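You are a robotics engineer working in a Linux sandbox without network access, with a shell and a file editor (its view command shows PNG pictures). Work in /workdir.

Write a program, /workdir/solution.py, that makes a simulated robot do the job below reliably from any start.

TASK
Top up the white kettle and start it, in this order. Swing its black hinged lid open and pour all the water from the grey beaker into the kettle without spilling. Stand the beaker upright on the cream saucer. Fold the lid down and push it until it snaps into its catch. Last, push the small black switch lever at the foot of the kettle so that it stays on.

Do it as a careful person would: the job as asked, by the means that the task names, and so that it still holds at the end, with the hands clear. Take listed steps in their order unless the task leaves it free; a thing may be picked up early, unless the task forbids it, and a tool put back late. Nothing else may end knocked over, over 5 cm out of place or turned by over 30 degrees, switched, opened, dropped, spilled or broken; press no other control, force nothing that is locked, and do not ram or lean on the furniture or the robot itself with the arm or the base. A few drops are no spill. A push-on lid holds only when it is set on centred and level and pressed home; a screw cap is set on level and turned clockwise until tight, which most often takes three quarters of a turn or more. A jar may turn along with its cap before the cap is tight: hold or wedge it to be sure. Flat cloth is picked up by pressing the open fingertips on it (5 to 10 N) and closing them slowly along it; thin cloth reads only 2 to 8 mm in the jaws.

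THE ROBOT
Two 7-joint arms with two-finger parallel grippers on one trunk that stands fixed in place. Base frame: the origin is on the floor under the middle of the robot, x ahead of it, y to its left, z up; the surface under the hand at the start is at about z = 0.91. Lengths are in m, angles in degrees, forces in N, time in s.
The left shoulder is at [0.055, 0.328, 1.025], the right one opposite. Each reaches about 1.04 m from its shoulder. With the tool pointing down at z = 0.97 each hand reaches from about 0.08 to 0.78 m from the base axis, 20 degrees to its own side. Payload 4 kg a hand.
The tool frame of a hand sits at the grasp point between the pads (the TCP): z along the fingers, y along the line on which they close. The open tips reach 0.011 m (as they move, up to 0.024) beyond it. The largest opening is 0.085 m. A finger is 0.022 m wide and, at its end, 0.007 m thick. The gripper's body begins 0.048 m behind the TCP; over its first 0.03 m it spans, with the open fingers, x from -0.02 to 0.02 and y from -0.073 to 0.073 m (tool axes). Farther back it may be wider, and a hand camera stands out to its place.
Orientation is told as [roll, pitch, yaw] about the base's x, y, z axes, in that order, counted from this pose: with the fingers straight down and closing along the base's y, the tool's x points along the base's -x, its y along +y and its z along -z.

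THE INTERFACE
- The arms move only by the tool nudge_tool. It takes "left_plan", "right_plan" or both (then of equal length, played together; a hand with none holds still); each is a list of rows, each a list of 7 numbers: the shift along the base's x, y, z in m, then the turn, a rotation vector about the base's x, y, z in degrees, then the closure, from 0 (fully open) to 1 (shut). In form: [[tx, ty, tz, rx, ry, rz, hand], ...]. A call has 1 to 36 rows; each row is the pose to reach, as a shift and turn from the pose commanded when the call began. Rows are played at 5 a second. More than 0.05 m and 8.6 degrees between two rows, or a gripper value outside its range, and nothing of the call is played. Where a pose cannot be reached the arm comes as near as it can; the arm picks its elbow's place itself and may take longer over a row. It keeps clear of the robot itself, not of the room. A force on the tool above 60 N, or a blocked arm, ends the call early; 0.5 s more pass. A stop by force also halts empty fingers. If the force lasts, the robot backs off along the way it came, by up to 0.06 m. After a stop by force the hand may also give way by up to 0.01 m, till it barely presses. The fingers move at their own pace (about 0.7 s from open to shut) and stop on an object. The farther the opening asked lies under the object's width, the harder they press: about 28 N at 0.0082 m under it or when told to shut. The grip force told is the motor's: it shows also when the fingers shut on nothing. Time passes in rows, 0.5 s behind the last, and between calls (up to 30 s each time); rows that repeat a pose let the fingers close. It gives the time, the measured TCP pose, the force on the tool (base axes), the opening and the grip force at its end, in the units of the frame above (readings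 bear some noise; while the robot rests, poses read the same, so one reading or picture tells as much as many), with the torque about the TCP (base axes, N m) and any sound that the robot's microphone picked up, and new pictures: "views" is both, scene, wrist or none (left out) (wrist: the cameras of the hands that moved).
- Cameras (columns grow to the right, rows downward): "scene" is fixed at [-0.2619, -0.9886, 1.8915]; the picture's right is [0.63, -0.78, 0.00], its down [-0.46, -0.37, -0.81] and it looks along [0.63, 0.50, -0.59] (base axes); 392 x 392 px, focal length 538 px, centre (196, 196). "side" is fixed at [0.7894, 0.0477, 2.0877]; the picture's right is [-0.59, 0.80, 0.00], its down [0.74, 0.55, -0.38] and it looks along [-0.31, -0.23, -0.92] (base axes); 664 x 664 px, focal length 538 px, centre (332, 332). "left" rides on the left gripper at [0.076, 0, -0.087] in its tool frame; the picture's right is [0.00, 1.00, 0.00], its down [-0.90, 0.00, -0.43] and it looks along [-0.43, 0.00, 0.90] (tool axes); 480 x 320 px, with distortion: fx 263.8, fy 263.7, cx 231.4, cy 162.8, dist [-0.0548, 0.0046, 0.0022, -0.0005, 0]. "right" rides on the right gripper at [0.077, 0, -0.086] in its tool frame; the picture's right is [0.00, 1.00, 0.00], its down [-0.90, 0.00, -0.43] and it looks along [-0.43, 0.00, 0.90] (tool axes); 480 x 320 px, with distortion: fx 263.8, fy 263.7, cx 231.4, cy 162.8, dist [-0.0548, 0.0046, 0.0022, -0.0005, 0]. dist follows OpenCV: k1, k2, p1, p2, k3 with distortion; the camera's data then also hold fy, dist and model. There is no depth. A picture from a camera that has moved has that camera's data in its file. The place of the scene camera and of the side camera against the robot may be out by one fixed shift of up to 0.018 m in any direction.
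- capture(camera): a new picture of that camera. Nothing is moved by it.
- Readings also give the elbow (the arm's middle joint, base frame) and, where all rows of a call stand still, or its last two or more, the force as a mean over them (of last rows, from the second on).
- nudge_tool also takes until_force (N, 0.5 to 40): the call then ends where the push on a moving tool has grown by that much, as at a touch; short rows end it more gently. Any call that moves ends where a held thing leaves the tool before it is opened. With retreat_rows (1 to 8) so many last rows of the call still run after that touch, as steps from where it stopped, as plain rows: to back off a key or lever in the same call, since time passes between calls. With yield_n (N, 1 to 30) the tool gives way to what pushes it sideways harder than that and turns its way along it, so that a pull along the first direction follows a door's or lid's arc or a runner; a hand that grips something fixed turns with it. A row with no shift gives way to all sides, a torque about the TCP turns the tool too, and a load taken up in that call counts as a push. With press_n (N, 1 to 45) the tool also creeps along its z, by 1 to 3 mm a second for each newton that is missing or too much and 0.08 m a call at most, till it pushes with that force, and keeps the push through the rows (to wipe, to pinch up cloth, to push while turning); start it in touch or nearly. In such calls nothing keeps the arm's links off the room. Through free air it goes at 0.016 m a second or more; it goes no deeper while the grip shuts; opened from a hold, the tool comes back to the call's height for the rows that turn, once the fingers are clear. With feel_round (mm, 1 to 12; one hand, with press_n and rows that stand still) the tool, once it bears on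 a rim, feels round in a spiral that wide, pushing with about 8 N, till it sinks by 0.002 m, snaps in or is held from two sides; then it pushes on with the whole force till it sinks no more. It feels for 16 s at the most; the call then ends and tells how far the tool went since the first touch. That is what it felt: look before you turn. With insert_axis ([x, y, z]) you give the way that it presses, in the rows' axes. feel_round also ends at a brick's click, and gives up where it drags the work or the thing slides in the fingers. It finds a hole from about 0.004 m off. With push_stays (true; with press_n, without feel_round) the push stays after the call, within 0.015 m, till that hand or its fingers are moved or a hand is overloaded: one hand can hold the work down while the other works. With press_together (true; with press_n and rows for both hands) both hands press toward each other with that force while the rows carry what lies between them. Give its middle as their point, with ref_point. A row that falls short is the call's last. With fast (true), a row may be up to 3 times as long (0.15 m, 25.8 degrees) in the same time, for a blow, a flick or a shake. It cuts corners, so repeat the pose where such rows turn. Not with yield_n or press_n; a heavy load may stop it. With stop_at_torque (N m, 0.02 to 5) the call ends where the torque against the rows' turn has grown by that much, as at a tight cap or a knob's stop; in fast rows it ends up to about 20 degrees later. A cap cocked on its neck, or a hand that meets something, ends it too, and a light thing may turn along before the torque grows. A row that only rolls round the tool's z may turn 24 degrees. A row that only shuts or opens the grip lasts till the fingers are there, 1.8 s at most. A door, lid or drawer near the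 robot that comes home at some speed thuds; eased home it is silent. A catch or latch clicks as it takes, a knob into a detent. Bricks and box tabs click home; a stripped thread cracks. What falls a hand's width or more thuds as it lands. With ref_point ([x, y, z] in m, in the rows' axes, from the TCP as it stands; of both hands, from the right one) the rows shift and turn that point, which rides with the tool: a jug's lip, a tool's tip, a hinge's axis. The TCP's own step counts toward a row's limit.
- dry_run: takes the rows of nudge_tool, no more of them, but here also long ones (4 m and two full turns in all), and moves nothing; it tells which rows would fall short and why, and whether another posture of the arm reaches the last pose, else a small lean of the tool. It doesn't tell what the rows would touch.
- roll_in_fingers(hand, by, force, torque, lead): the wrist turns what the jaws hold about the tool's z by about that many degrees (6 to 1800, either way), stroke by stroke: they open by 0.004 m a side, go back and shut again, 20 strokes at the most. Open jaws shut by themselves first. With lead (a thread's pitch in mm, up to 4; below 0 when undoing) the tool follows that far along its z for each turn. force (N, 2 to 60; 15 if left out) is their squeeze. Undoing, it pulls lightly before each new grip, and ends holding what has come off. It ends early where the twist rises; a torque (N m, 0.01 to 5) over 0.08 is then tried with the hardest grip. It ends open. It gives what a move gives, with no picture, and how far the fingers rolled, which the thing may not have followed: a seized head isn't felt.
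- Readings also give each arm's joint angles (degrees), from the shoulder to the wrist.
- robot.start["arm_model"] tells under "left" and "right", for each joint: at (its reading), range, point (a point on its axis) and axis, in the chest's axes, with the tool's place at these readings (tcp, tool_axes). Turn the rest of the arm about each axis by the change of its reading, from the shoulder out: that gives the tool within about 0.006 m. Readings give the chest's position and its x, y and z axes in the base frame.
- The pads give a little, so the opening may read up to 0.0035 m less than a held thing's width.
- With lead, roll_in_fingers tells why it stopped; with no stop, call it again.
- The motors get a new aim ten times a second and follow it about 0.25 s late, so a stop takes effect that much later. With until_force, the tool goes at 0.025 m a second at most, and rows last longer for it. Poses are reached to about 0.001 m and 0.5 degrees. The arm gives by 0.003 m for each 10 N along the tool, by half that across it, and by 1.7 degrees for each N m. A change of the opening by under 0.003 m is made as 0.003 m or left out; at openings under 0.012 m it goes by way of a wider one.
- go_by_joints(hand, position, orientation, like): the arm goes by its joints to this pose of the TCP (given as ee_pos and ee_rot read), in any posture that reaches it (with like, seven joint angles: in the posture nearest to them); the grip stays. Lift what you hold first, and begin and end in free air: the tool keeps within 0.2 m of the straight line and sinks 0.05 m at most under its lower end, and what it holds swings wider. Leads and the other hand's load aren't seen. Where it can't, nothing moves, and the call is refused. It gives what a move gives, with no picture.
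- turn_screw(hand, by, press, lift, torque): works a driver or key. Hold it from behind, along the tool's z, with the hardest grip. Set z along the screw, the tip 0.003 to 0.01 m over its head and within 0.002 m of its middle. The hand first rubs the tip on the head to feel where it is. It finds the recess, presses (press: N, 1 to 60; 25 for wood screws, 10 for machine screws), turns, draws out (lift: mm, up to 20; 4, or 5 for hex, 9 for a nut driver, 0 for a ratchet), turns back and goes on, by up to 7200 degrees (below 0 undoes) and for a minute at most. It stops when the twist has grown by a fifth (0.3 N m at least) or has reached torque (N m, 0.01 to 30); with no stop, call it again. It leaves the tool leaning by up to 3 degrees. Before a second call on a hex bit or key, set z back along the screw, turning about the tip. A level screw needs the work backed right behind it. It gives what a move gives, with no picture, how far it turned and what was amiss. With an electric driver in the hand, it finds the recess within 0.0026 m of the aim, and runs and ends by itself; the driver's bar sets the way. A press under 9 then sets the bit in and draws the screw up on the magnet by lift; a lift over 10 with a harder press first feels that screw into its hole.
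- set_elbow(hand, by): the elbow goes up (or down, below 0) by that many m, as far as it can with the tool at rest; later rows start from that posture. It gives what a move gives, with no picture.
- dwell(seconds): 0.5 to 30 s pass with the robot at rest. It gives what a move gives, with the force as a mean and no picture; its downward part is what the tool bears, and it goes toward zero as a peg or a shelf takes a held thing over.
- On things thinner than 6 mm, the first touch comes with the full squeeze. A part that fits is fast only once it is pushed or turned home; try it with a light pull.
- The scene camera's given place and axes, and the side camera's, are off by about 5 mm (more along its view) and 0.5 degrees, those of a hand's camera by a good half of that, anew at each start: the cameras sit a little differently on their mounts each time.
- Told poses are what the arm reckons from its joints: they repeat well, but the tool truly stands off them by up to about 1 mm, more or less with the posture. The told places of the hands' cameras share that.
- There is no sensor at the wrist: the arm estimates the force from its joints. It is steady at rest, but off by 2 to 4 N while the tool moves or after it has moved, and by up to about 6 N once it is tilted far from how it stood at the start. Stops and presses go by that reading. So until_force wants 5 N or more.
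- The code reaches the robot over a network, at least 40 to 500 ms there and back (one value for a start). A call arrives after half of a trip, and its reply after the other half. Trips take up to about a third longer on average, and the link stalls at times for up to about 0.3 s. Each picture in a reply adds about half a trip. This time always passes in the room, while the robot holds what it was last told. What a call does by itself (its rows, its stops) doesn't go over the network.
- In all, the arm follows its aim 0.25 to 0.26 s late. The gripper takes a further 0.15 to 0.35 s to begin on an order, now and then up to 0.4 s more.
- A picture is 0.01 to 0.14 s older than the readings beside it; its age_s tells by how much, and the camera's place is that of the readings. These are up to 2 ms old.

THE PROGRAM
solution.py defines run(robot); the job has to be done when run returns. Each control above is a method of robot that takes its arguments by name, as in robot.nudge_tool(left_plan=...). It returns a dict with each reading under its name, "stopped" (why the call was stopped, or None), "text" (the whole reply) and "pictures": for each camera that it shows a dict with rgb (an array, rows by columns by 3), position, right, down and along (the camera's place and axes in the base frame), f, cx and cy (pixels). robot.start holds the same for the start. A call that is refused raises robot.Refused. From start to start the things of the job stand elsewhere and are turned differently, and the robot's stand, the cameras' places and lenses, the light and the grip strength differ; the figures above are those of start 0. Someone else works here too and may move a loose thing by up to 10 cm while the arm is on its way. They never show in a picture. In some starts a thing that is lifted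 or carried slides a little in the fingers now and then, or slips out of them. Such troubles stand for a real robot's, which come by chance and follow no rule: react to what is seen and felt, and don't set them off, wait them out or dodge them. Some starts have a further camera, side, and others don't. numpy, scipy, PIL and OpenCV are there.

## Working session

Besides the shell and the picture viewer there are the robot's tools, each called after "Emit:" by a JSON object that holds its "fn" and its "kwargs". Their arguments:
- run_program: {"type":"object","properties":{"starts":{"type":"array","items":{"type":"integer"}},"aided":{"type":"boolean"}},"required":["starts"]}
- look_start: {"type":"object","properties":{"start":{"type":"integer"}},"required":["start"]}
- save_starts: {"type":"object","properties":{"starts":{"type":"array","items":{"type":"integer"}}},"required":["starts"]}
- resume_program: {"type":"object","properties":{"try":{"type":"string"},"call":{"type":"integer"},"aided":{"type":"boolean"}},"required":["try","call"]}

Start 0 reads:
clock: 0.0
left_ee_pos: [0.3736, 0.3352, 1.129]
left_ee_rot: [0.0, 0.0, 0.0]
left_contact_force: [0.0, 0.0, 0.0]
left_ft_torque: [0.0, 0.0, 0.0]
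left_grip_width: 0.0853
left_finger_force: 0.0
left_joint angles: [-106.4, -14.3, -83.7, 89.9, -14.3, 91.7, -157.5]
left_elbow: [0.0801, 0.2211, 1.4309]
right_ee_pos: [0.3735, -0.3352, 1.129]
right_ee_rot: [0.1, 0.0, 0.0]
right_contact_force: [0.0, 0.0, 0.0]
right_ft_torque: [0.0, 0.0, 0.0]
right_grip_width: 0.0853
right_finger_force: 0.0
right_joint angles: [-107.7, -17.3, -80.8, 89.8, -17.2, 93.0, -153.5]
right_elbow: [0.09, -0.2019, 1.4251]
chest position: [0.0002, -0.0002, 1.0247]
chest axes: [[1.0, 0.0, 0.0], [0.0, 1.0, 0.0], [0.0, 0.0, 1.0]]
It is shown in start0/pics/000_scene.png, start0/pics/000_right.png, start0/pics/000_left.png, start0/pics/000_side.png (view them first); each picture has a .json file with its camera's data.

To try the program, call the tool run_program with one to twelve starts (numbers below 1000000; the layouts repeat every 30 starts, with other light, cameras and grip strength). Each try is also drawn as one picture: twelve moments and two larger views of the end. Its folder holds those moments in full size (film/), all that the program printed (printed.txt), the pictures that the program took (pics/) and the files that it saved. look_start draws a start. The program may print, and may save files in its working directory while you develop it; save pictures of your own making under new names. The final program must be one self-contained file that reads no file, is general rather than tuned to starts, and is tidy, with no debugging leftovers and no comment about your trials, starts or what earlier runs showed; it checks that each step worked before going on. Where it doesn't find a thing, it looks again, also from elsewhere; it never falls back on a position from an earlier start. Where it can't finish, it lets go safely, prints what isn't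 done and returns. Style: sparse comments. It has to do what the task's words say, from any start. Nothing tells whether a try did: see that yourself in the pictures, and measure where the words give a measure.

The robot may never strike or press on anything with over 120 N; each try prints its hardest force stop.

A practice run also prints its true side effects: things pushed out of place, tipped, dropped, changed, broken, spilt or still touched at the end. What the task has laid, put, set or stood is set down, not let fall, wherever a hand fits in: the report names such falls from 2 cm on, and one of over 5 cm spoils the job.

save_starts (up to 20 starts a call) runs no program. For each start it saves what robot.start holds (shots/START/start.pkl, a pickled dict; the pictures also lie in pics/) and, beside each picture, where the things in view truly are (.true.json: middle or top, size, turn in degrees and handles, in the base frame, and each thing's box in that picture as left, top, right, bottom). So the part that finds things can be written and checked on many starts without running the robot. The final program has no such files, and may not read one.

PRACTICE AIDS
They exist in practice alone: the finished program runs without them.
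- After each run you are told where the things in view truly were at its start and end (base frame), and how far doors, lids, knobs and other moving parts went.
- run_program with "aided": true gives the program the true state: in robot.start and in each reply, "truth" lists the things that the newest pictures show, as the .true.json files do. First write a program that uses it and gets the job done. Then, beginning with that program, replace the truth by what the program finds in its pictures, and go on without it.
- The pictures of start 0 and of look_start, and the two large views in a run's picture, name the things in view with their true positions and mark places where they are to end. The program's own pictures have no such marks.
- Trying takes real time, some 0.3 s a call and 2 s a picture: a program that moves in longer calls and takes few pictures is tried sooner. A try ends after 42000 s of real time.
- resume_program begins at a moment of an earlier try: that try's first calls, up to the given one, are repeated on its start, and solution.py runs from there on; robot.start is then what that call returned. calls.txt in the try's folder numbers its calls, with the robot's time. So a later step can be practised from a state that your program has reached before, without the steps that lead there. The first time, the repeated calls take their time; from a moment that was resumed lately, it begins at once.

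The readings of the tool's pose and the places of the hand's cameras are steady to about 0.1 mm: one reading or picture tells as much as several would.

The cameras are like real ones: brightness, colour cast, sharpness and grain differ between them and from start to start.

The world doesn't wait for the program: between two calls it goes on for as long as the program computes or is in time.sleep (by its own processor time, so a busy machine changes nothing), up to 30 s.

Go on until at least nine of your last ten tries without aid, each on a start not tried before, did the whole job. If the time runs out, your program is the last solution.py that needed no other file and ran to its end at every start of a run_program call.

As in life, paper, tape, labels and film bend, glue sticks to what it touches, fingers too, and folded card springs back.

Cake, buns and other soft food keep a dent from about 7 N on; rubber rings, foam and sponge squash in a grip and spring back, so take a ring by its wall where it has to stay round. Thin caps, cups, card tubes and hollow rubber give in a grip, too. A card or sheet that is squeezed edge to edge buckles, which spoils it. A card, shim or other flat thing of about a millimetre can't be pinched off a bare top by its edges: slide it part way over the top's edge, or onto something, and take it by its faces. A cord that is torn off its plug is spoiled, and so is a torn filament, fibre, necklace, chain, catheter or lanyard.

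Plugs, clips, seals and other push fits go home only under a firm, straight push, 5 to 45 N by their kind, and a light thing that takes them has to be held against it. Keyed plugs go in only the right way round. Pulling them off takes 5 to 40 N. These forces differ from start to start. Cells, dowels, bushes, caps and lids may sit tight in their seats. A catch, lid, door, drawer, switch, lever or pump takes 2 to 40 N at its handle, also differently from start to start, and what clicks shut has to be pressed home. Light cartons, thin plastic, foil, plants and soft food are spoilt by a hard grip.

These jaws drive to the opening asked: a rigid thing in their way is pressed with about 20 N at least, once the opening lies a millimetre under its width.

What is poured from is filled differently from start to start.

```bash
cd /workdir; ls -laR . | head -50; cat start0/pics/*.json; nproc; free -g; python3 -c "import cv2, scipy, numpy; print(cv2.__version__, scipy.__version__, numpy.__version__)"; pip list 2>/dev/null
```

```text
.:
total 16
drwxr-xr-x  4 agent agent 4096 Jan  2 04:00 .
drwxr-xr-x 22 root  root  4096 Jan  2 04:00 ..
drwxr-xr-x  2 agent agent 4096 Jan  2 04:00 pics
drwxr-xr-x  3 agent agent 4096 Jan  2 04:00 start0

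./pics:
total 8
drwxr-xr-x 2 agent agent 4096 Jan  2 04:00 .
drwxr-xr-x 4 agent agent 4096 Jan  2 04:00 ..

./start0:
total 12
drwxr-xr-x 3 agent agent 4096 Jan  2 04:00 .
drwxr-xr-x 4 agent agent 4096 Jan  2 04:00 ..
drwxr-xr-x 2 agent agent 4096 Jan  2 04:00 pics

./start0/pics:
total 1380
drwxr-xr-x 2 agent agent   4096 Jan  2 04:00 .
drwxr-xr-x 3 agent agent   4096 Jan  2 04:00 ..
-rw-r--r-- 1 agent agent    274 Jan  1  1970 000_left.json
-rw-r--r-- 1 agent agent 246964 Jan  1  1970 000_left.png
-rw-r--r-- 1 agent agent    272 Jan  1  1970 000_right.json
-rw-r--r-- 1 agent agent 218060 Jan  1  1970 000_right.png
-rw-r--r-- 1 agent agent    200 Jan  1  1970 000_scene.json
-rw-r--r-- 1 agent agent 226711 Jan  1  1970 000_scene.png
-rw-r--r-- 1 agent agent    198 Jan  1  1970 000_side.json
-rw-r--r-- 1 agent agent 688102 Jan  1  1970 000_side.png
{"position": [0.2967, 0.3362, 1.2161], "right": [0.0003, 1.0, -0.001], "down": [0.9026, 0.0001, 0.4307], "along": [0.4307, -0.0011, -0.9026], "f": 263.8, "cx": 231.4, "cy": 162.8, "fy": 263.7, "dist": [-0.0548, 0.0046, 0.0022, -0.0005, 0], "model": "radial", "age_s": 0.035}{"position": [0.2969, -0.3359, 1.2162], "right": [-0.0002, 1.0, 0.0008], "down": [0.9028, -0.0001, 0.43], "along": [0.43, 0.0009, -0.9028], "f": 263.8, "cx": 231.4, "cy": 162.8, "fy": 263.7, "dist": [-0.0548, 0.0046, 0.0022, -0.0005, 0], "model": "radial", "age_s": 0.031}{"position": [-0.2619, -0.9886, 1.8915], "right": [0.6252, -0.7805, 0.0], "down": [-0.4606, -0.3689, -0.8073], "along": [0.6301, 0.5047, -0.5901], "f": 538.5, "cx": 196.0, "cy": 196.0, "age_s": 0.086}{"position": [0.7894, 0.0477, 2.0877], "right": [-0.5943, 0.8043, 0.0], "down": [0.7428, 0.5488, -0.3836], "along": [-0.3085, -0.2279, -0.9235], "f": 537.6, "cx": 332.0, "cy": 332.0, "age_s": 0.087}2
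               total        used        free      shared  buff/cache   available
Mem:               3           0           3           0           0           3
Swap:              0           0           0
4.12.0 1.16.1 2.3.5
```

View /workdir/start0/pics/000_scene.png

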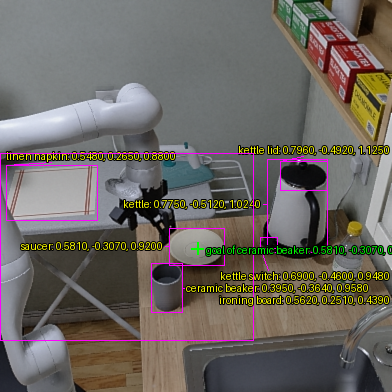

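View /workdir/start0/pics/000_side.png

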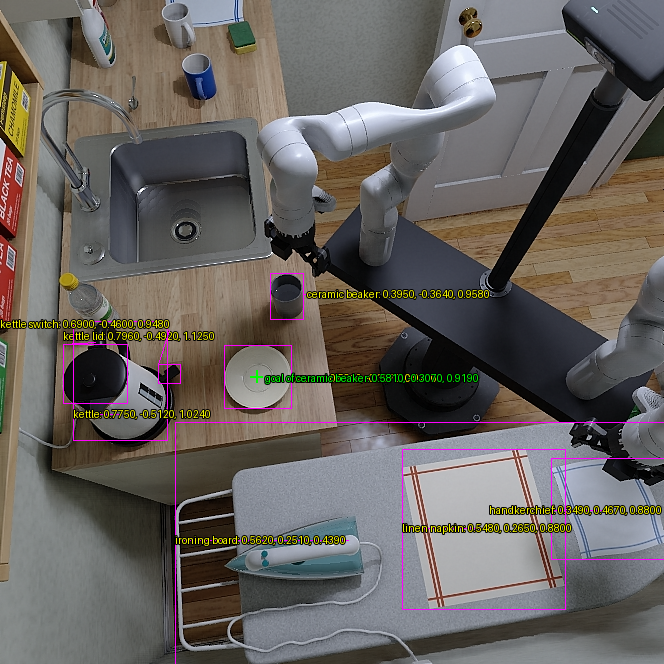

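View /workdir/start0/pics/000_left.png

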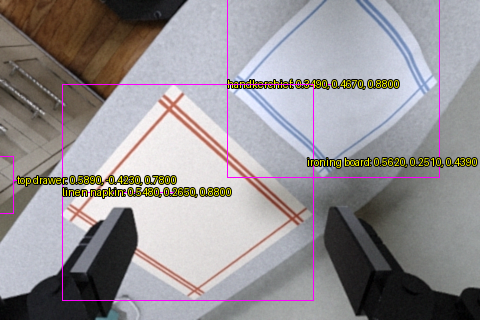

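View /workdir/start0/pics/000_right.png

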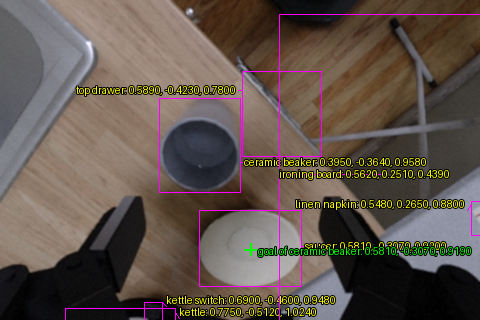

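Emit:
{"fn": "save_starts", "kwargs": {"starts": [0,1,2,3,4,5,6,7,8,9,10,11,12,13,14,15,16,17,18,19]}}

```text
shots/0: start.pkl, pics/000_scene.true.json, pics/000_right.true.json, pics/000_left.true.json, pics/000_side.true.json
shots/1: start.pkl, pics/000_scene.true.json, pics/000_right.true.json, pics/000_left.true.json, pics/000_side.true.json
shots/2: start.pkl, pics/000_scene.true.json, pics/000_right.true.json, pics/000_left.true.json, pics/000_side.true.json
shots/3: start.pkl, pics/000_scene.true.json, pics/000_right.true.json, pics/000_left.true.json, pics/000_side.true.json
shots/4: start.pkl, pics/000_scene.true.json, pics/000_right.true.json, pics/000_left.true.json, pics/000_side.true.json
shots/5: start.pkl, pics/000_scene.true.json, pics/000_right.true.json, pics/000_left.true.json, pics/000_side.true.json
shots/6: start.pkl, pics/000_scene.true.json, pics/000_right.true.json, pics/000_left.true.json, pics/000_side.true.json
shots/7: start.pkl, pics/000_scene.true.json, pics/000_right.true.json, pics/000_left.true.json, pics/000_side.true.json
shots/8: start.pkl, pics/000_scene.true.json, pics/000_right.true.json, pics/000_left.true.json, pics/000_side.true.json
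shots/9: start.pkl, pics/000_scene.true.json, pics/000_right.true.json, pics/000_left.true.json, pics/000_side.true.json
shots/10: start.pkl, pics/000_scene.true.json, pics/000_right.true.json, pics/000_left.true.json, pics/000_side.true.json
shots/11: start.pkl, pics/000_scene.true.json, pics/000_right.true.json, pics/000_left.true.json, pics/000_side.true.json
shots/12: start.pkl, pics/000_scene.true.json, pics/000_right.true.json, pics/000_left.true.json, pics/000_side.true.json
shots/13: start.pkl, pics/000_scene.true.json, pics/000_right.true.json, pics/000_left.true.json, pics/000_side.true.json
shots/14: start.pkl, pics/000_scene.true.json, pics/000_right.true.json, pics/000_left.true.json, pics/000_side.true.json
shots/15: start.pkl, pics/000_scene.true.json, pics/000_right.true.json, pics/000_left.true.json, pics/000_side.true.json
shots/16: start.pkl, pics/000_scene.true.json, pics/000_right.true.json, pics/000_left.true.json, pics/000_side.true.json
shots/17: start.pkl, pics/000_scene.true.json, pics/000_right.true.json, pics/000_left.true.json, pics/000_side.true.json
shots/18: start.pkl, pics/000_scene.true.json, pics/000_right.true.json, pics/000_left.true.json, pics/000_side.true.json
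shots/19: start.pkl, pics/000_scene.true.json, pics/000_right.true.json, pics/000_left.true.json, pics/000_side.true.json
```

Emit:
{"fn": "save_starts", "kwargs": {"starts": [20,21,22,23,24,25,26,27,28,29]}}

```text
shots/20: start.pkl, pics/000_scene.true.json, pics/000_right.true.json, pics/000_left.true.json, pics/000_side.true.json
shots/21: start.pkl, pics/000_scene.true.json, pics/000_right.true.json, pics/000_left.true.json, pics/000_side.true.json
shots/22: start.pkl, pics/000_scene.true.json, pics/000_right.true.json, pics/000_left.true.json, pics/000_side.true.json
shots/23: start.pkl, pics/000_scene.true.json, pics/000_right.true.json, pics/000_left.true.json, pics/000_side.true.json
shots/24: start.pkl, pics/000_scene.true.json, pics/000_right.true.json, pics/000_left.true.json, pics/000_side.true.json
shots/25: start.pkl, pics/000_scene.true.json, pics/000_right.true.json, pics/000_left.true.json, pics/000_side.true.json
shots/26: start.pkl, pics/000_scene.true.json, pics/000_right.true.json, pics/000_left.true.json, pics/000_side.true.json
shots/27: start.pkl, pics/000_scene.true.json, pics/000_right.true.json, pics/000_left.true.json, pics/000_side.true.json
shots/28: start.pkl, pics/000_scene.true.json, pics/000_right.true.json, pics/000_left.true.json, pics/000_side.true.json
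shots/29: start.pkl, pics/000_scene.true.json, pics/000_right.true.json, pics/000_left.true.json, pics/000_side.true.json
```

```bash
cd /workdir; ls -R shots/0; cat shots/0/pics/000_side.true.json; echo; cat shots/0/pics/000_scene.true.json; python3 -c "
import pickle
s=pickle.load(open('shots/0/start.pkl','rb'))
for k,v in s.items():
    if k=='pictures':
        for c,p in v.items(): print(c,{a:(b if a!='rgb' else b.shape) for a,b in p.items()})
    else: print(k,':',v)
"
```

```text
shots/0:
pics
start.pkl

shots/0/pics:
000_left.json
000_left.png
000_left.true.json
000_right.json
000_right.png
000_right.true.json
000_scene.json
000_scene.png
000_scene.true.json
000_side.json
000_side.png
000_side.true.json
{"time_s": 0.0, "things": [{"name": "kettle lid", "centre": [0.796, -0.492, 1.125], "handles": [[0.807, -0.48, 1.148]], "moves": "turns", "axis": [0.71, -0.71, 0.0], "pivot": [0.754, -0.533, 1.125], "now": -0.0, "shut_open": [0.0, 82.0], "box": [63, 344, 127, 403]}, {"name": "ceramic beaker", "centre": [0.395, -0.364, 0.958], "size": [0.074, 0.072, 0.095], "yaw": -43.0, "tilt": 0, "foot_top_z": [0.91, 1.005], "box": [270, 273, 303, 319]}, {"name": "kettle", "centre": [0.775, -0.512, 1.024], "size": [0.219, 0.156, 0.196], "yaw": -135.0, "tilt": 0, "foot_top_z": [0.926, 1.122], "handles": [[0.709, -0.578, 1.039]], "box": [73, 321, 167, 440]}, {"name": "saucer", "centre": [0.581, -0.307, 0.92], "size": [0.15, 0.148, 0.02], "yaw": -72.0, "tilt": 0, "foot_top_z": [0.91, 0.93], "box": [224, 345, 291, 408]}, {"name": "kettle switch", "centre": [0.69, -0.46, 0.948], "handles": [[0.685, -0.459, 0.952]], "moves": "turns", "axis": [-0.26, -0.97, 0.0], "pivot": [0.728, -0.47, 0.948], "now": 0.0, "shut_open": [0.0, 14.0], "box": [158, 364, 180, 383]}, {"name": "handkerchief",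 "centre": [0.349, 0.467, 0.88], "corners": [[0.345, 0.596, 0.881], [0.218, 0.459, 0.881], [0.355, 0.331, 0.88], [0.483, 0.468, 0.88]], "top_z": 0.883, "own_corners": [[0.355, 0.331, 0.88], [0.483, 0.468, 0.88], [0.345, 0.596, 0.881], [0.218, 0.459, 0.881]], "lies_open": 1.0, "box": [551, 458, 664, 559]}, {"name": "linen napkin", "centre": [0.548, 0.265, 0.88], "corners": [[0.548, 0.463, 0.88], [0.35, 0.265, 0.88], [0.548, 0.067, 0.88], [0.746, 0.265, 0.88]], "top_z": 0.88, "own_corners": [[0.548, 0.067, 0.88], [0.746, 0.265, 0.88], [0.548, 0.463, 0.88], [0.35, 0.265, 0.88]], "lies_open": 1.0, "box": [402, 449, 565, 609]}, {"name": "ironing board", "centre": [0.562, 0.251, 0.439], "size": [1.251, 0.38, 0.881], "yaw": 135.0, "tilt": 0, "foot_top_z": [-0.002, 0.879], "handles": [[0.693, 0.383, 0.864]], "box": [175, 422, 664, 664]}, {"name": "top drawer", "centre": [0.589, -0.423, 0.78], "handles": [[0.415, -0.249, 0.796]], "moves": "slides", "axis": [-0.71, 0.71, 0.0], "now": 0.0, "shut_open": [0.0, 0.475]}]}
{"time_s": 0.0, "things": [{"name": "kettle lid", "centre": [0.796, -0.492, 1.125], "handles": [[0.807, -0.48, 1.148]], "moves": "turns", "axis": [0.71, -0.71, 0.0], "pivot": [0.754, -0.533, 1.125], "now": -0.0, "shut_open": [0.0, 82.0], "box": [280, 161, 327, 190]}, {"name": "ceramic beaker", "centre": [0.395, -0.364, 0.958], "size": [0.074, 0.072, 0.095], "yaw": -43.0, "tilt": 0, "foot_top_z": [0.91, 1.005], "box": [151, 263, 182, 312]}, {"name": "kettle", "centre": [0.775, -0.512, 1.024], "size": [0.219, 0.156, 0.196], "yaw": -135.0, "tilt": 0, "foot_top_z": [0.926, 1.122], "handles": [[0.709, -0.578, 1.039]], "box": [267, 159, 327, 252]}, {"name": "saucer", "centre": [0.581, -0.307, 0.92], "size": [0.15, 0.148, 0.02], "yaw": -72.0, "tilt": 0, "foot_top_z": [0.91,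 0.93], "box": [169, 228, 224, 265]}, {"name": "kettle switch", "centre": [0.69, -0.46, 0.948], "handles": [[0.685, -0.459, 0.952]], "moves": "turns", "axis": [-0.26, -0.97, 0.0], "pivot": [0.728, -0.47, 0.948], "now": 0.0, "shut_open": [0.0, 14.0], "box": [260, 237, 277, 248]}, {"name": "handkerchief", "centre": [0.349, 0.467, 0.88], "corners": [[0.345, 0.596, 0.881], [0.218, 0.459, 0.881], [0.355, 0.331, 0.88], [0.483, 0.468, 0.88]], "top_z": 0.883, "own_corners": [[0.355, 0.331, 0.88], [0.483, 0.468, 0.88], [0.345, 0.596, 0.881], [0.218, 0.459, 0.881]], "lies_open": 1.0}, {"name": "linen napkin", "centre": [0.548, 0.265, 0.88], "corners": [[0.548, 0.463, 0.88], [0.35, 0.265, 0.88], [0.548, 0.067, 0.88], [0.746, 0.265, 0.88]], "top_z": 0.88, "own_corners": [[0.548, 0.067, 0.88], [0.746, 0.265, 0.88], [0.548, 0.463, 0.88], [0.35, 0.265, 0.88]], "lies_open": 1.0, "box": [6, 165, 97, 220]}, {"name": "ironing board", "centre": [0.562, 0.251, 0.439], "size": [1.251, 0.38, 0.881], "yaw": 135.0, "tilt": 0, "foot_top_z": [-0.002, 0.879], "handles": [[0.693, 0.383, 0.864]], "box": [0, 153, 253, 340]}, {"name": "top drawer", "centre": [0.589, -0.423, 0.78], "handles": [[0.415, -0.249, 0.796]], "moves": "slides", "axis": [-0.71, 0.71, 0.0], "now": 0.0, "shut_open": [0.0, 0.475]}]}stopped : None
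text : clock: 0.0
left_ee_pos: [0.3736, 0.3352, 1.129]
left_ee_rot: [0.0, 0.0, 0.0]
left_contact_force: [0.0, 0.0, 0.0]
left_ft_torque: [0.0, 0.0, 0.0]
left_grip_width: 0.0853
left_finger_force: 0.0
left_joint angles: [-106.4, -14.3, -83.7, 89.9, -14.3, 91.7, -157.5]
left_elbow: [0.0801, 0.2211, 1.4309]
right_ee_pos: [0.3735, -0.3352, 1.129]
right_ee_rot: [0.1, 0.0, 0.0]
right_contact_force: [0.0, 0.0, 0.0]
right_ft_torque: [0.0, 0.0, 0.0]
right_grip_width: 0.0853
right_finger_force: 0.0
right_joint angles: [-107.7, -17.3, -80.8, 89.8, -17.2, 93.0, -153.5]
right_elbow: [0.09, -0.2019, 1.4251]
chest position: [0.0002, -0.0002, 1.0247]
chest axes: [[1.0, 0.0, 0.0], [0.0, 1.0, 0.0], [0.0, 0.0, 1.0]]
clock : 0.0
left_ee_pos : [0.3736, 0.3352, 1.129]
left_ee_rot : [0.0, 0.0, 0.0]
left_contact_force : [0.0, 0.0, 0.0]
left_ft_torque : [0.0, 0.0, 0.0]
left_grip_width : 0.0853
left_finger_force : 0.0
left_joint angles : [-106.4, -14.3, -83.7, 89.9, -14.3, 91.7, -157.5]
left_elbow : [0.0801, 0.2211, 1.4309]
right_ee_pos : [0.3735, -0.3352, 1.129]
right_ee_rot : [0.1, 0.0, 0.0]
right_contact_force : [0.0, 0.0, 0.0]
right_ft_torque : [0.0, 0.0, 0.0]
right_grip_width : 0.0853
right_finger_force : 0.0
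right_joint angles : [-107.7, -17.3, -80.8, 89.8, -17.2, 93.0, -153.5]
right_elbow : [0.09, -0.2019, 1.4251]
chest position : [0.0002, -0.0002, 1.0247]
chest axes : [[1.0, 0.0, 0.0], [0.0, 1.0, 0.0], [0.0, 0.0, 1.0]]
scene {'position': array([-0.2619, -0.9886,  1.8915]), 'right': array([ 0.6252, -0.7805,  0.    ]), 'down': array([-0.4606, -0.3689, -0.8073]), 'along': array([ 0.6301,  0.5047, -0.5901]), 'f': 538.5, 'cx': 196.0, 'cy': 196.0, 'age_s': 0.086, 'rgb': (392, 392, 3)}
right {'position': array([ 0.2969, -0.3359,  1.2162]), 'right': array([-2.e-04,  1.e+00,  8.e-04]), 'down': array([ 9.028e-01, -1.000e-04,  4.300e-01]), 'along': array([ 4.300e-01,  9.000e-04, -9.028e-01]), 'f': 263.8, 'cx': 231.4, 'cy': 162.8, 'fy': 263.7, 'dist': array([-0.0548,  0.0046,  0.0022, -0.0005,  0.    ]), 'model': 'radial', 'age_s': 0.031, 'rgb': (320, 480, 3)}
left {'position': array([0.2967, 0.3362, 1.2161]), 'right': array([ 3.e-04,  1.e+00, -1.e-03]), 'down': array([9.026e-01, 1.000e-04, 4.307e-01]), 'along': array([ 0.4307, -0.0011, -0.9026]), 'f': 263.8, 'cx': 231.4, 'cy': 162.8, 'fy': 263.7, 'dist': array([-0.0548,  0.0046,  0.0022, -0.0005,  0.    ]), 'model': 'radial', 'age_s': 0.035, 'rgb': (320, 480, 3)}
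side {'position': array([0.7894, 0.0477, 2.0877]), 'right': array([-0.5943,  0.8043,  0.    ]), 'down': array([ 0.7428,  0.5488, -0.3836]), 'along': array([-0.3085, -0.2279, -0.9235]), 'f': 537.6, 'cx': 332.0, 'cy': 332.0, 'age_s': 0.087, 'rgb': (664, 664, 3)}
arm_model : {'left': {'at': [-106.41, -14.29, -83.71, 89.87, -14.25, 91.66, -157.51], 'range': [[-175.0, 175.0], [-126.0, 126.0], [-175.0, 175.0], [2.0, 145.0], [-175.0, 175.0], [-117.0, 117.0], [-175.0, 175.0]], 'point': [[0.06, 0.33, -0.1284], [0.0548, 0.3285, 0.0], [0.0634, 0.2769, 0.2039], [0.0805, 0.2214, 0.4062], [0.2754, 0.2953, 0.4107], [0.3733, 0.3356, 0.4138], [0.3735, 0.3353, 0.2464]], 'axis': [[0.0, 0.0, -1.0], [-0.9593, -0.2825, 0.0], [0.0697, -0.2368, 0.9691], [-0.3772, 0.8931, 0.2454], [0.9237, 0.3821, 0.0293], [-0.3822, 0.9241, -0.0008], [0.0005, -0.0006, -1.0]], 'slides': [False, False, False, False, False, False, False], 'tcp': [0.3735, 0.3353, 0.1043], 'tool_axes': [[-1.0, 0.0003, -0.0006], [0.0003, 1.0, -0.0006], [0.0005, -0.0006, -1.0]]}, 'right': {'at': [-107.68, -17.3, -80.77, 89.82, -17.15, 92.96, -153.54], 'range': [[-175.0, 175.0], [-126.0, 126.0], [-175.0, 175.0], [2.0, 145.0], [-175.0, 175.0], [-117.0, 117.0], [-175.0, 175.0]], 'point': [[0.06, -0.33, -0.1284], [0.0549, -0.3284, 0.0], [0.0678, -0.2668, 0.2009], [0.0896, -0.2018, 0.3998], [0.2788, -0.2891, 0.4085], [0.3736, -0.3361, 0.4139], [0.3736, -0.3357, 0.2465]], 'axis': [[0.0, 0.0, 1.0], [0.9528, -0.3037, 0.0], [-0.0903, -0.2834, -0.9547], [0.4391, 0.8491, -0.2936], [-0.8942, 0.4448, -0.0507], [0.4454, 0.8953, 0.001], [0.0004, -0.0013, 1.0]], 'slides': [False, False, False, False, False, False, False], 'tcp': [0.3735, -0.3355, 0.1044], 'tool_axes': [[-1.0, -0.0001, 0.0004], [-0.0001, 1.0, 0.0013], [-0.0004, 0.0013, -1.0]]}}
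```

```bash
cd /workdir; cat > summ.py <<'E'
import json,glob,pickle,numpy as np
def truth(s):
    T={}
    for f in glob.glob(f'shots/{s}/pics/*.true.json'):
        for t in json.load(open(f))['things']:
            T[t['name']]=t
    return T
if __name__=='__main__':
  for s in range(30):
    T=truth(s); st=pickle.load(open(f'shots/{s}/start.pkl','rb'))
    k=T['kettle'];l=T['kettle lid'];b=T['ceramic beaker'];sa=T['saucer'];sw=T.get('kettle switch',{})
    print(s,list(st['pictures']),'R',st['right_ee_pos'],'L',st['left_ee_pos'], 'chest',st['chest position'])
    print('   K',k['centre'],k['size'],k['yaw'],k['foot_top_z'],k['handles'])
    print('   L',l['centre'],l['handles'],l['axis'],l['pivot'],l['shut_open'])
    print('   SW',sw.get('centre'),sw.get('handles'),sw.get('axis'),sw.get('pivot'),sw.get('shut_open'))
    print('   B',b['centre'],b['size'],'S',sa['centre'],sa['size'], [n for n in T if n not in ('kettle','kettle lid','ceramic beaker','saucer','kettle switch')])
E
python3 summ.py
```

```text
0 ['scene', 'right', 'left', 'side'] R [0.3735, -0.3352, 1.129] L [0.3736, 0.3352, 1.129] chest [0.0002, -0.0002, 1.0247]
   K [0.775, -0.512, 1.024] [0.219, 0.156, 0.196] -135.0 [0.926, 1.122] [[0.709, -0.578, 1.039]]
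   L [0.796, -0.492, 1.125] [[0.807, -0.48, 1.148]] [0.71, -0.71, 0.0] [0.754, -0.533, 1.125] [0.0, 82.0]
   SW [0.69, -0.46, 0.948] [[0.685, -0.459, 0.952]] [-0.26, -0.97, 0.0] [0.728, -0.47, 0.948] [0.0, 14.0]
   B [0.395, -0.364, 0.958] [0.074, 0.072, 0.095] S [0.581, -0.307, 0.92] [0.15, 0.148, 0.02] ['handkerchief', 'linen napkin', 'ironing board', 'top drawer']
1 ['scene', 'right', 'left', 'side'] R [0.3737, -0.3355, 1.1301] L [0.3734, 0.3357, 1.1297] chest [0.0001, 0.0001, 1.0249]
   K [0.775, -0.512, 1.024] [0.219, 0.156, 0.196] -135.0 [0.926, 1.122] [[0.709, -0.578, 1.039]]
   L [0.796, -0.492, 1.125] [[0.807, -0.48, 1.148]] [0.71, -0.71, 0.0] [0.754, -0.533, 1.125] [0.0, 82.0]
   SW [0.69, -0.46, 0.948] [[0.685, -0.459, 0.952]] [-0.26, -0.97, 0.0] [0.728, -0.47, 0.948] [0.0, 14.0]
   B [0.59, -0.443, 0.958] [0.074, 0.072, 0.095] S [0.603, -0.227, 0.92] [0.15, 0.148, 0.02] ['handkerchief', 'linen napkin', 'ironing board', 'top drawer']
2 ['scene', 'right', 'left', 'side'] R [0.374, -0.3354, 1.1292] L [0.3737, 0.3351, 1.1293] chest [0.0001, 0.0, 1.0246]
   K [0.775, -0.512, 1.024] [0.219, 0.156, 0.196] -135.0 [0.926, 1.122] [[0.709, -0.578, 1.039]]
   L [0.796, -0.492, 1.125] [[0.807, -0.48, 1.148]] [0.71, -0.71, 0.0] [0.754, -0.533, 1.125] [0.0, 82.0]
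   SW [0.69, -0.46, 0.948] [[0.685, -0.459, 0.952]] [-0.26, -0.97, 0.0] [0.728, -0.47, 0.948] [0.0, 14.0]
   B [0.546, -0.489, 0.958] [0.074, 0.072, 0.095] S [0.59, -0.305, 0.92] [0.15, 0.148, 0.02] ['handkerchief', 'linen napkin', 'ironing board', 'top drawer']
3 ['scene', 'right', 'left', 'side'] R [0.3734, -0.3353, 1.1294] L [0.3742, 0.3352, 1.1292] chest [-0.0001, -0.0001, 1.0248]
   K [0.74, -0.547, 1.024] [0.219, 0.156, 0.196] -135.0 [0.926, 1.122] [[0.674, -0.613, 1.039]]
   L [0.76, -0.527, 1.125] [[0.771, -0.516, 1.148]] [0.71, -0.71, 0.0] [0.719, -0.568, 1.125] [0.0, 82.0]
   SW [0.655, -0.496, 0.948] [[0.65, -0.494, 0.952]] [-0.26, -0.97, 0.0] [0.692, -0.506, 0.948] [0.0, 14.0]
   B [0.4, -0.373, 0.958] [0.074, 0.072, 0.095] S [0.554, -0.238, 0.92] [0.15, 0.148, 0.02] ['handkerchief', 'linen napkin', 'ironing board', 'top drawer', 'iron plug']
4 ['scene', 'right', 'left', 'side'] R [0.3739, -0.3356, 1.1298] L [0.3736, 0.3362, 1.1287] chest [-0.0002, 0.0002, 1.0248]
   K [0.775, -0.512, 1.024] [0.219, 0.156, 0.196] -135.0 [0.926, 1.122] [[0.709, -0.578, 1.039]]
   L [0.796, -0.492, 1.125] [[0.807, -0.48, 1.148]] [0.71, -0.71, 0.0] [0.754, -0.533, 1.125] [0.0, 82.0]
   SW [0.69, -0.46, 0.948] [[0.685, -0.459, 0.952]] [-0.26, -0.97, 0.0] [0.728, -0.47, 0.948] [0.0, 14.0]
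   B [0.412, -0.439, 0.958] [0.074, 0.072, 0.095] S [0.561, -0.228, 0.92] [0.15, 0.148, 0.02] ['handkerchief', 'linen napkin', 'ironing board', 'top drawer']
5 ['scene', 'right', 'left', 'side'] R [0.3739, -0.3354, 1.1292] L [0.3739, 0.3352, 1.1294] chest [-0.0001, -0.0, 1.0248]
   K [0.775, -0.512, 1.024] [0.219, 0.156, 0.196] -135.0 [0.926, 1.122] [[0.709, -0.578, 1.039]]
   L [0.796, -0.492, 1.125] [[0.807, -0.48, 1.148]] [0.71, -0.71, 0.0] [0.754, -0.533, 1.125] [0.0, 82.0]
   SW [0.69, -0.46, 0.948] [[0.685, -0.459, 0.952]] [-0.26, -0.97, 0.0] [0.728, -0.47, 0.948] [0.0, 14.0]
   B [0.528, -0.507, 0.958] [0.074, 0.072, 0.095] S [0.489, -0.278, 0.92] [0.15, 0.148, 0.02] ['handkerchief', 'linen napkin', 'ironing board', 'top drawer']
6 ['scene', 'right', 'left', 'side'] R [0.3735, -0.3352, 1.1294] L [0.3735, 0.335, 1.1295] chest [-0.0001, -0.0, 1.0247]
   K [0.775, -0.512, 1.024] [0.219, 0.156, 0.196] -135.0 [0.926, 1.122] [[0.709, -0.578, 1.039]]
   L [0.796, -0.492, 1.125] [[0.807, -0.48, 1.148]] [0.71, -0.71, 0.0] [0.754, -0.533, 1.125] [0.0, 82.0]
   SW [0.69, -0.46, 0.948] [[0.685, -0.459, 0.952]] [-0.26, -0.97, 0.0] [0.728, -0.47, 0.948] [0.0, 14.0]
   B [0.423, -0.339, 0.958] [0.074, 0.072, 0.095] S [0.61, -0.275, 0.92] [0.15, 0.148, 0.02] ['handkerchief', 'linen napkin', 'ironing board', 'top drawer']
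7 ['scene', 'right', 'left', 'side'] R [0.3741, -0.3348, 1.1297] L [0.3735, 0.3355, 1.1295] chest [0.0001, -0.0001, 1.0247]
   K [0.74, -0.547, 1.024] [0.219, 0.156, 0.196] -135.0 [0.926, 1.122] [[0.674, -0.613, 1.039]]
   L [0.76, -0.527, 1.125] [[0.771, -0.516, 1.148]] [0.71, -0.71, 0.0] [0.719, -0.568, 1.125] [0.0, 82.0]
   SW [0.655, -0.496, 0.948] [[0.65, -0.494, 0.952]] [-0.26, -0.97, 0.0] [0.692, -0.506, 0.948] [0.0, 14.0]
   B [0.447, -0.536, 0.958] [0.074, 0.072, 0.095] S [0.576, -0.336, 0.92] [0.15, 0.148, 0.02] ['handkerchief', 'linen napkin', 'ironing board', 'top drawer']
8 ['scene', 'right', 'left', 'side'] R [0.3743, -0.3351, 1.1296] L [0.3732, 0.3354, 1.129] chest [-0.0, 0.0001, 1.0249]
   K [0.846, -0.512, 1.024] [0.219, 0.156, 0.196] -135.0 [0.926, 1.122] [[0.78, -0.578, 1.039]]
   L [0.866, -0.492, 1.125] [[0.877, -0.48, 1.148]] [0.71, -0.71, 0.0] [0.825, -0.533, 1.125] [0.0, 82.0]
   SW [0.761, -0.46, 0.948] [[0.756, -0.459, 0.952]] [-0.26, -0.97, 0.0] [0.799, -0.47, 0.948] [0.0, 14.0]
   B [0.63, -0.477, 0.958] [0.074, 0.072, 0.095] S [0.644, -0.199, 0.92] [0.15, 0.148, 0.02] ['handkerchief', 'linen napkin', 'ironing board']
9 ['scene', 'right', 'left', 'side'] R [0.3737, -0.3357, 1.1289] L [0.3736, 0.3353, 1.1291] chest [-0.0, -0.0001, 1.0247]
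   K [0.775, -0.512, 1.024] [0.219, 0.156, 0.196] -135.0 [0.926, 1.122] [[0.709, -0.578, 1.039]]
   L [0.796, -0.492, 1.125] [[0.807, -0.48, 1.148]] [0.71, -0.71, 0.0] [0.754, -0.533, 1.125] [0.0, 82.0]
   SW [0.69, -0.46, 0.948] [[0.685, -0.459, 0.952]] [-0.26, -0.97, 0.0] [0.728, -0.47, 0.948] [0.0, 14.0]
   B [0.608, -0.611, 0.958] [0.074, 0.072, 0.095] S [0.544, -0.389, 0.92] [0.15, 0.148, 0.02] ['handkerchief', 'linen napkin', 'ironing board', 'top drawer']
10 ['scene', 'right', 'left', 'side'] R [0.3733, -0.3353, 1.1294] L [0.3737, 0.3353, 1.1294] chest [0.0, 0.0, 1.0249]
   K [0.74, -0.547, 1.024] [0.219, 0.156, 0.196] -135.0 [0.926, 1.122] [[0.674, -0.613, 1.039]]
   L [0.76, -0.527, 1.125] [[0.771, -0.516, 1.148]] [0.71, -0.71, 0.0] [0.719, -0.568, 1.125] [0.0, 82.0]
   SW [0.655, -0.496, 0.948] [[0.65, -0.494, 0.952]] [-0.26, -0.97, 0.0] [0.692, -0.506, 0.948] [0.0, 14.0]
   B [0.566, -0.629, 0.958] [0.074, 0.072, 0.095] S [0.595, -0.306, 0.92] [0.15, 0.148, 0.02] ['handkerchief', 'linen napkin', 'ironing board', 'top drawer', 'iron plug']
11 ['scene', 'right', 'left', 'side'] R [0.3737, -0.3355, 1.1293] L [0.3734, 0.3352, 1.1298] chest [0.0001, 0.0, 1.0248]
   K [0.811, -0.547, 1.024] [0.219, 0.156, 0.196] -135.0 [0.926, 1.122] [[0.745, -0.613, 1.039]]
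   L [0.831, -0.527, 1.125] [[0.842, -0.516, 1.148]] [0.71, -0.71, 0.0] [0.789, -0.568, 1.125] [0.0, 82.0]
   SW [0.725, -0.496, 0.948] [[0.721, -0.494, 0.952]] [-0.26, -0.97, 0.0] [0.763, -0.506, 0.948] [0.0, 14.0]
   B [0.419, -0.455, 0.958] [0.074, 0.072, 0.095] S [0.655, -0.32, 0.92] [0.15, 0.148, 0.02] ['handkerchief', 'linen napkin', 'ironing board', 'top drawer']
12 ['scene', 'right', 'left', 'side'] R [0.3732, -0.3349, 1.1287] L [0.3739, 0.3359, 1.1292] chest [0.0001, -0.0001, 1.0249]
   K [0.74, -0.547, 1.024] [0.219, 0.156, 0.196] -135.0 [0.926, 1.122] [[0.674, -0.613, 1.039]]
   L [0.76, -0.527, 1.125] [[0.771, -0.516, 1.148]] [0.71, -0.71, 0.0] [0.719, -0.568, 1.125] [0.0, 82.0]
   SW [0.655, -0.496, 0.948] [[0.65, -0.494, 0.952]] [-0.26, -0.97, 0.0] [0.692, -0.506, 0.948] [0.0, 14.0]
   B [0.322, -0.474, 0.958] [0.074, 0.072, 0.095] S [0.577, -0.395, 0.92] [0.15, 0.148, 0.02] ['handkerchief', 'linen napkin', 'ironing board', 'top drawer', 'iron plug']
13 ['scene', 'right', 'left', 'side'] R [0.3735, -0.3352, 1.1294] L [0.3733, 0.3356, 1.1294] chest [-0.0002, -0.0001, 1.0249]
   K [0.775, -0.582, 1.024] [0.219, 0.156, 0.196] -135.0 [0.926, 1.122] [[0.709, -0.648, 1.039]]
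   L [0.796, -0.563, 1.125] [[0.807, -0.551, 1.148]] [0.71, -0.71, 0.0] [0.754, -0.604, 1.125] [0.0, 82.0]
   SW [0.69, -0.531, 0.948] [[0.685, -0.53, 0.952]] [-0.26, -0.97, 0.0] [0.728, -0.541, 0.948] [0.0, 14.0]
   B [0.429, -0.366, 0.958] [0.074, 0.072, 0.095] S [0.659, -0.42, 0.92] [0.15, 0.148, 0.02] ['handkerchief', 'linen napkin', 'ironing board', 'top drawer']
14 ['scene', 'right', 'left', 'side'] R [0.3732, -0.3351, 1.1292] L [0.3738, 0.3346, 1.1293] chest [0.0001, -0.0, 1.025]
   K [0.74, -0.547, 1.024] [0.219, 0.156, 0.196] -135.0 [0.926, 1.122] [[0.674, -0.613, 1.039]]
   L [0.76, -0.527, 1.125] [[0.771, -0.516, 1.148]] [0.71, -0.71, 0.0] [0.719, -0.568, 1.125] [0.0, 82.0]
   SW [0.655, -0.496, 0.948] [[0.65, -0.494, 0.952]] [-0.26, -0.97, 0.0] [0.692, -0.506, 0.948] [0.0, 14.0]
   B [0.377, -0.336, 0.958] [0.074, 0.072, 0.095] S [0.51, -0.457, 0.92] [0.15, 0.148, 0.02] ['handkerchief', 'linen napkin', 'ironing board', 'top drawer']
15 ['scene', 'right', 'left', 'side'] R [0.3732, -0.3355, 1.1293] L [0.3732, 0.3351, 1.1294] chest [0.0001, -0.0002, 1.0249]
   K [0.846, -0.512, 1.024] [0.219, 0.156, 0.196] -135.0 [0.926, 1.122] [[0.78, -0.578, 1.039]]
   L [0.866, -0.492, 1.125] [[0.877, -0.48, 1.148]] [0.71, -0.71, 0.0] [0.825, -0.533, 1.125] [0.0, 82.0]
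   SW [0.761, -0.46, 0.948] [[0.756, -0.459, 0.952]] [-0.26, -0.97, 0.0] [0.799, -0.47, 0.948] [0.0, 14.0]
   B [0.67, -0.636, 0.958] [0.074, 0.072, 0.095] S [0.581, -0.278, 0.92] [0.15, 0.148, 0.02] ['handkerchief', 'linen napkin', 'ironing board']
16 ['scene', 'right', 'left', 'side'] R [0.374, -0.3353, 1.1295] L [0.3738, 0.3349, 1.1294] chest [-0.0, -0.0, 1.0249]
   K [0.775, -0.512, 1.024] [0.219, 0.156, 0.196] -135.0 [0.926, 1.122] [[0.709, -0.578, 1.039]]
   L [0.796, -0.492, 1.125] [[0.807, -0.48, 1.148]] [0.71, -0.71, 0.0] [0.754, -0.533, 1.125] [0.0, 82.0]
   SW [0.69, -0.46, 0.948] [[0.685, -0.459, 0.952]] [-0.26, -0.97, 0.0] [0.728, -0.47, 0.948] [0.0, 14.0]
   B [0.466, -0.333, 0.958] [0.074, 0.072, 0.095] S [0.629, -0.26, 0.92] [0.15, 0.148, 0.02] ['handkerchief', 'linen napkin', 'ironing board', 'top drawer']
17 ['scene', 'right', 'left', 'side'] R [0.3733, -0.3354, 1.129] L [0.3739, 0.3353, 1.1295] chest [0.0001, -0.0002, 1.0249]
   K [0.96, 0.237, 1.024] [0.219, 0.156, 0.196] -90.0 [0.926, 1.122] [[0.96, 0.143, 1.039]]
   L [0.96, 0.265, 1.125] [[0.96, 0.281, 1.148]] [1.0, 0.0, 0.0] [0.96, 0.206, 1.125] [0.0, 82.0]
   SW [0.863, 0.213, 0.948] [[0.859, 0.21, 0.952]] [0.5, -0.87, 0.0] [0.897, 0.232, 0.948] [0.0, 14.0]
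   B [0.776, 0.032, 0.958] [0.074, 0.072, 0.095] S [0.635, 0.232, 0.92] [0.15, 0.148, 0.02] ['linen napkin', 'iron heat dial', 'ironing board']
18 ['scene', 'right', 'left', 'side'] R [0.3735, -0.3355, 1.1292] L [0.3739, 0.3354, 1.1292] chest [0.0001, -0.0001, 1.0247]
   K [0.775, -0.512, 1.024] [0.219, 0.156, 0.196] -135.0 [0.926, 1.122] [[0.709, -0.578, 1.039]]
   L [0.796, -0.492, 1.125] [[0.807, -0.48, 1.148]] [0.71, -0.71, 0.0] [0.754, -0.533, 1.125] [0.0, 82.0]
   SW [0.69, -0.46, 0.948] [[0.685, -0.459, 0.952]] [-0.26, -0.97, 0.0] [0.728, -0.47, 0.948] [0.0, 14.0]
   B [0.456, -0.408, 0.958] [0.074, 0.072, 0.095] S [0.608, -0.247, 0.92] [0.15, 0.148, 0.02] ['handkerchief', 'linen napkin', 'ironing board', 'top drawer']
19 ['scene', 'right', 'left', 'side'] R [0.3738, -0.3352, 1.1295] L [0.3731, 0.3352, 1.1293] chest [-0.0001, 0.0, 1.0248]
   K [0.775, -0.582, 1.024] [0.219, 0.156, 0.196] -135.0 [0.926, 1.122] [[0.709, -0.648, 1.039]]
   L [0.796, -0.563, 1.125] [[0.807, -0.551, 1.148]] [0.71, -0.71, 0.0] [0.754, -0.604, 1.125] [0.0, 82.0]
   SW [0.69, -0.531, 0.948] [[0.685, -0.53, 0.952]] [-0.26, -0.97, 0.0] [0.728, -0.541, 0.948] [0.0, 14.0]
   B [0.452, -0.38, 0.958] [0.074, 0.072, 0.095] S [0.576, -0.288, 0.92] [0.15, 0.148, 0.02] ['handkerchief', 'linen napkin', 'ironing board', 'top drawer']
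20 ['scene', 'right', 'left', 'side'] R [0.3738, -0.3355, 1.1295] L [0.3732, 0.3362, 1.129] chest [-0.0001, 0.0001, 1.0248]
   K [0.96, 0.237, 1.024] [0.219, 0.156, 0.196] -90.0 [0.926, 1.122] [[0.96, 0.143, 1.039]]
   L [0.96, 0.265, 1.125] [[0.96, 0.281, 1.148]] [1.0, 0.0, 0.0] [0.96, 0.206, 1.125] [0.0, 82.0]
   SW [0.863, 0.213, 0.948] [[0.859, 0.21, 0.952]] [0.5, -0.87, 0.0] [0.897, 0.232, 0.948] [0.0, 14.0]
   B [0.85, 0.018, 0.958] [0.074, 0.072, 0.095] S [0.604, 0.282, 0.92] [0.15, 0.148, 0.02] ['linen napkin', 'iron heat dial', 'ironing board']
21 ['scene', 'right', 'left', 'side'] R [0.3729, -0.3354, 1.129] L [0.3734, 0.3354, 1.1295] chest [0.0002, -0.0001, 1.0248]
   K [0.775, -0.512, 1.024] [0.219, 0.156, 0.196] -135.0 [0.926, 1.122] [[0.709, -0.578, 1.039]]
   L [0.796, -0.492, 1.125] [[0.807, -0.48, 1.148]] [0.71, -0.71, 0.0] [0.754, -0.533, 1.125] [0.0, 82.0]
   SW [0.69, -0.46, 0.948] [[0.685, -0.459, 0.952]] [-0.26, -0.97, 0.0] [0.728, -0.47, 0.948] [0.0, 14.0]
   B [0.342, -0.402, 0.958] [0.074, 0.072, 0.095] S [0.607, -0.396, 0.92] [0.15, 0.148, 0.02] ['handkerchief', 'linen napkin', 'ironing board', 'top drawer']
22 ['scene', 'right', 'left', 'side'] R [0.3734, -0.3352, 1.1295] L [0.3737, 0.3352, 1.1296] chest [-0.0, 0.0, 1.0247]
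   K [0.74, -0.547, 1.024] [0.219, 0.156, 0.196] -135.0 [0.926, 1.122] [[0.674, -0.613, 1.039]]
   L [0.76, -0.527, 1.125] [[0.771, -0.516, 1.148]] [0.71, -0.71, 0.0] [0.719, -0.568, 1.125] [0.0, 82.0]
   SW [0.655, -0.496, 0.948] [[0.65, -0.494, 0.952]] [-0.26, -0.97, 0.0] [0.692, -0.506, 0.948] [0.0, 14.0]
   B [0.567, -0.499, 0.958] [0.074, 0.072, 0.095] S [0.532, -0.254, 0.92] [0.15, 0.148, 0.02] ['handkerchief', 'linen napkin', 'ironing board', 'top drawer', 'iron plug']
23 ['scene', 'right', 'left', 'side'] R [0.3735, -0.335, 1.1293] L [0.3733, 0.3346, 1.1295] chest [-0.0001, 0.0, 1.0248]
   K [0.811, -0.547, 1.024] [0.219, 0.156, 0.196] -135.0 [0.926, 1.122] [[0.745, -0.613, 1.039]]
   L [0.831, -0.527, 1.125] [[0.842, -0.516, 1.148]] [0.71, -0.71, 0.0] [0.789, -0.568, 1.125] [0.0, 82.0]
   SW [0.725, -0.496, 0.948] [[0.721, -0.494, 0.952]] [-0.26, -0.97, 0.0] [0.763, -0.506, 0.948] [0.0, 14.0]
   B [0.457, -0.436, 0.958] [0.074, 0.072, 0.095] S [0.611, -0.348, 0.92] [0.15, 0.148, 0.02] ['handkerchief', 'linen napkin', 'ironing board', 'top drawer']
24 ['scene', 'right', 'left', 'side'] R [0.3738, -0.3357, 1.1295] L [0.3733, 0.3346, 1.1294] chest [-0.0, -0.0, 1.0249]
   K [0.775, -0.512, 1.024] [0.219, 0.156, 0.196] -135.0 [0.926, 1.122] [[0.709, -0.578, 1.039]]
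   L [0.796, -0.492, 1.125] [[0.807, -0.48, 1.148]] [0.71, -0.71, 0.0] [0.754, -0.533, 1.125] [0.0, 82.0]
   SW [0.69, -0.46, 0.948] [[0.685, -0.459, 0.952]] [-0.26, -0.97, 0.0] [0.728, -0.47, 0.948] [0.0, 14.0]
   B [0.536, -0.3, 0.958] [0.074, 0.072, 0.095] S [0.679, -0.352, 0.92] [0.15, 0.148, 0.02] ['handkerchief', 'linen napkin', 'ironing board', 'top drawer']
25 ['scene', 'right', 'left', 'side'] R [0.3736, -0.3352, 1.1289] L [0.3739, 0.3357, 1.1292] chest [-0.0, 0.0001, 1.0248]
   K [0.775, -0.512, 1.024] [0.219, 0.156, 0.196] -135.0 [0.926, 1.122] [[0.709, -0.578, 1.039]]
   L [0.796, -0.492, 1.125] [[0.807, -0.48, 1.148]] [0.71, -0.71, 0.0] [0.754, -0.533, 1.125] [0.0, 82.0]
   SW [0.69, -0.46, 0.948] [[0.685, -0.459, 0.952]] [-0.26, -0.97, 0.0] [0.728, -0.47, 0.948] [0.0, 14.0]
   B [0.577, -0.409, 0.958] [0.074, 0.072, 0.095] S [0.545, -0.213, 0.92] [0.15, 0.148, 0.02] ['handkerchief', 'linen napkin', 'ironing board', 'top drawer']
26 ['scene', 'right', 'left', 'side'] R [0.3737, -0.3353, 1.1294] L [0.373, 0.3353, 1.1292] chest [0.0, 0.0, 1.0249]
   K [0.775, -0.512, 1.024] [0.219, 0.156, 0.196] -135.0 [0.926, 1.122] [[0.709, -0.578, 1.039]]
   L [0.796, -0.492, 1.125] [[0.807, -0.48, 1.148]] [0.71, -0.71, 0.0] [0.754, -0.533, 1.125] [0.0, 82.0]
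   SW [0.69, -0.46, 0.948] [[0.685, -0.459, 0.952]] [-0.26, -0.97, 0.0] [0.728, -0.47, 0.948] [0.0, 14.0]
   B [0.489, -0.464, 0.958] [0.074, 0.072, 0.095] S [0.581, -0.226, 0.92] [0.15, 0.148, 0.02] ['handkerchief', 'linen napkin', 'ironing board', 'top drawer']
27 ['scene', 'right', 'left', 'side'] R [0.3742, -0.3359, 1.1297] L [0.374, 0.3353, 1.1296] chest [-0.0001, 0.0, 1.0248]
   K [0.811, -0.547, 1.024] [0.219, 0.156, 0.196] -135.0 [0.926, 1.122] [[0.745, -0.613, 1.039]]
   L [0.831, -0.527, 1.125] [[0.842, -0.516, 1.148]] [0.71, -0.71, 0.0] [0.789, -0.568, 1.125] [0.0, 82.0]
   SW [0.725, -0.496, 0.948] [[0.721, -0.494, 0.952]] [-0.26, -0.97, 0.0] [0.763, -0.506, 0.948] [0.0, 14.0]
   B [0.585, -0.6, 0.958] [0.074, 0.072, 0.095] S [0.622, -0.26, 0.92] [0.15, 0.148, 0.02] ['handkerchief', 'linen napkin', 'ironing board', 'top drawer']
28 ['scene', 'right', 'left', 'side'] R [0.3739, -0.3352, 1.1297] L [0.3739, 0.3354, 1.1295] chest [-0.0001, -0.0, 1.0247]
   K [0.775, -0.512, 1.024] [0.219, 0.156, 0.196] -135.0 [0.926, 1.122] [[0.709, -0.578, 1.039]]
   L [0.796, -0.492, 1.125] [[0.807, -0.48, 1.148]] [0.71, -0.71, 0.0] [0.754, -0.533, 1.125] [0.0, 82.0]
   SW [0.69, -0.46, 0.948] [[0.685, -0.459, 0.952]] [-0.26, -0.97, 0.0] [0.728, -0.47, 0.948] [0.0, 14.0]
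   B [0.358, -0.373, 0.958] [0.074, 0.072, 0.095] S [0.597, -0.253, 0.92] [0.15, 0.148, 0.02] ['handkerchief', 'linen napkin', 'ironing board', 'top drawer']
29 ['scene', 'right', 'left', 'side'] R [0.3739, -0.3359, 1.1291] L [0.3736, 0.3354, 1.1296] chest [0.0, 0.0, 1.0248]
   K [0.74, -0.547, 1.024] [0.219, 0.156, 0.196] -135.0 [0.926, 1.122] [[0.674, -0.613, 1.039]]
   L [0.76, -0.527, 1.125] [[0.771, -0.516, 1.148]] [0.71, -0.71, 0.0] [0.719, -0.568, 1.125] [0.0, 82.0]
   SW [0.655, -0.496, 0.948] [[0.65, -0.494, 0.952]] [-0.26, -0.97, 0.0] [0.692, -0.506, 0.948] [0.0, 14.0]
   B [0.541, -0.268, 0.958] [0.074, 0.072, 0.095] S [0.66, -0.363, 0.92] [0.15, 0.148, 0.02] ['handkerchief', 'linen napkin', 'ironing board', 'top drawer', 'iron plug']
```

```bash
cd /workdir; mkdir -p v; cat > mont.py <<'E'
import pickle,numpy as np,cv2
for cam,n,cols in (('scene',15,5),('right',15,4)):
  for h in range(2):
    ims=[]
    for s in range(h*15,h*15+15):
        st=pickle.load(open(f'shots/{s}/start.pkl','rb'))
        im=st['pictures'][cam]['rgb'][:,:,::-1].copy()
        im=cv2.resize(im,(392,392) if cam=='scene' else (480,320))
        cv2.putText(im,str(s),(5,20),0,0.7,(0,255,255),2)
        ims.append(im)
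    while len(ims)%cols: ims.append(ims[0]*0)
    cv2.imwrite(f'v/m_{cam}{h}.png',np.vstack([np.hstack(ims[i:i+cols]) for i in range(0,len(ims),cols)]))
E
python3 mont.py
```

```text
(no output)
```

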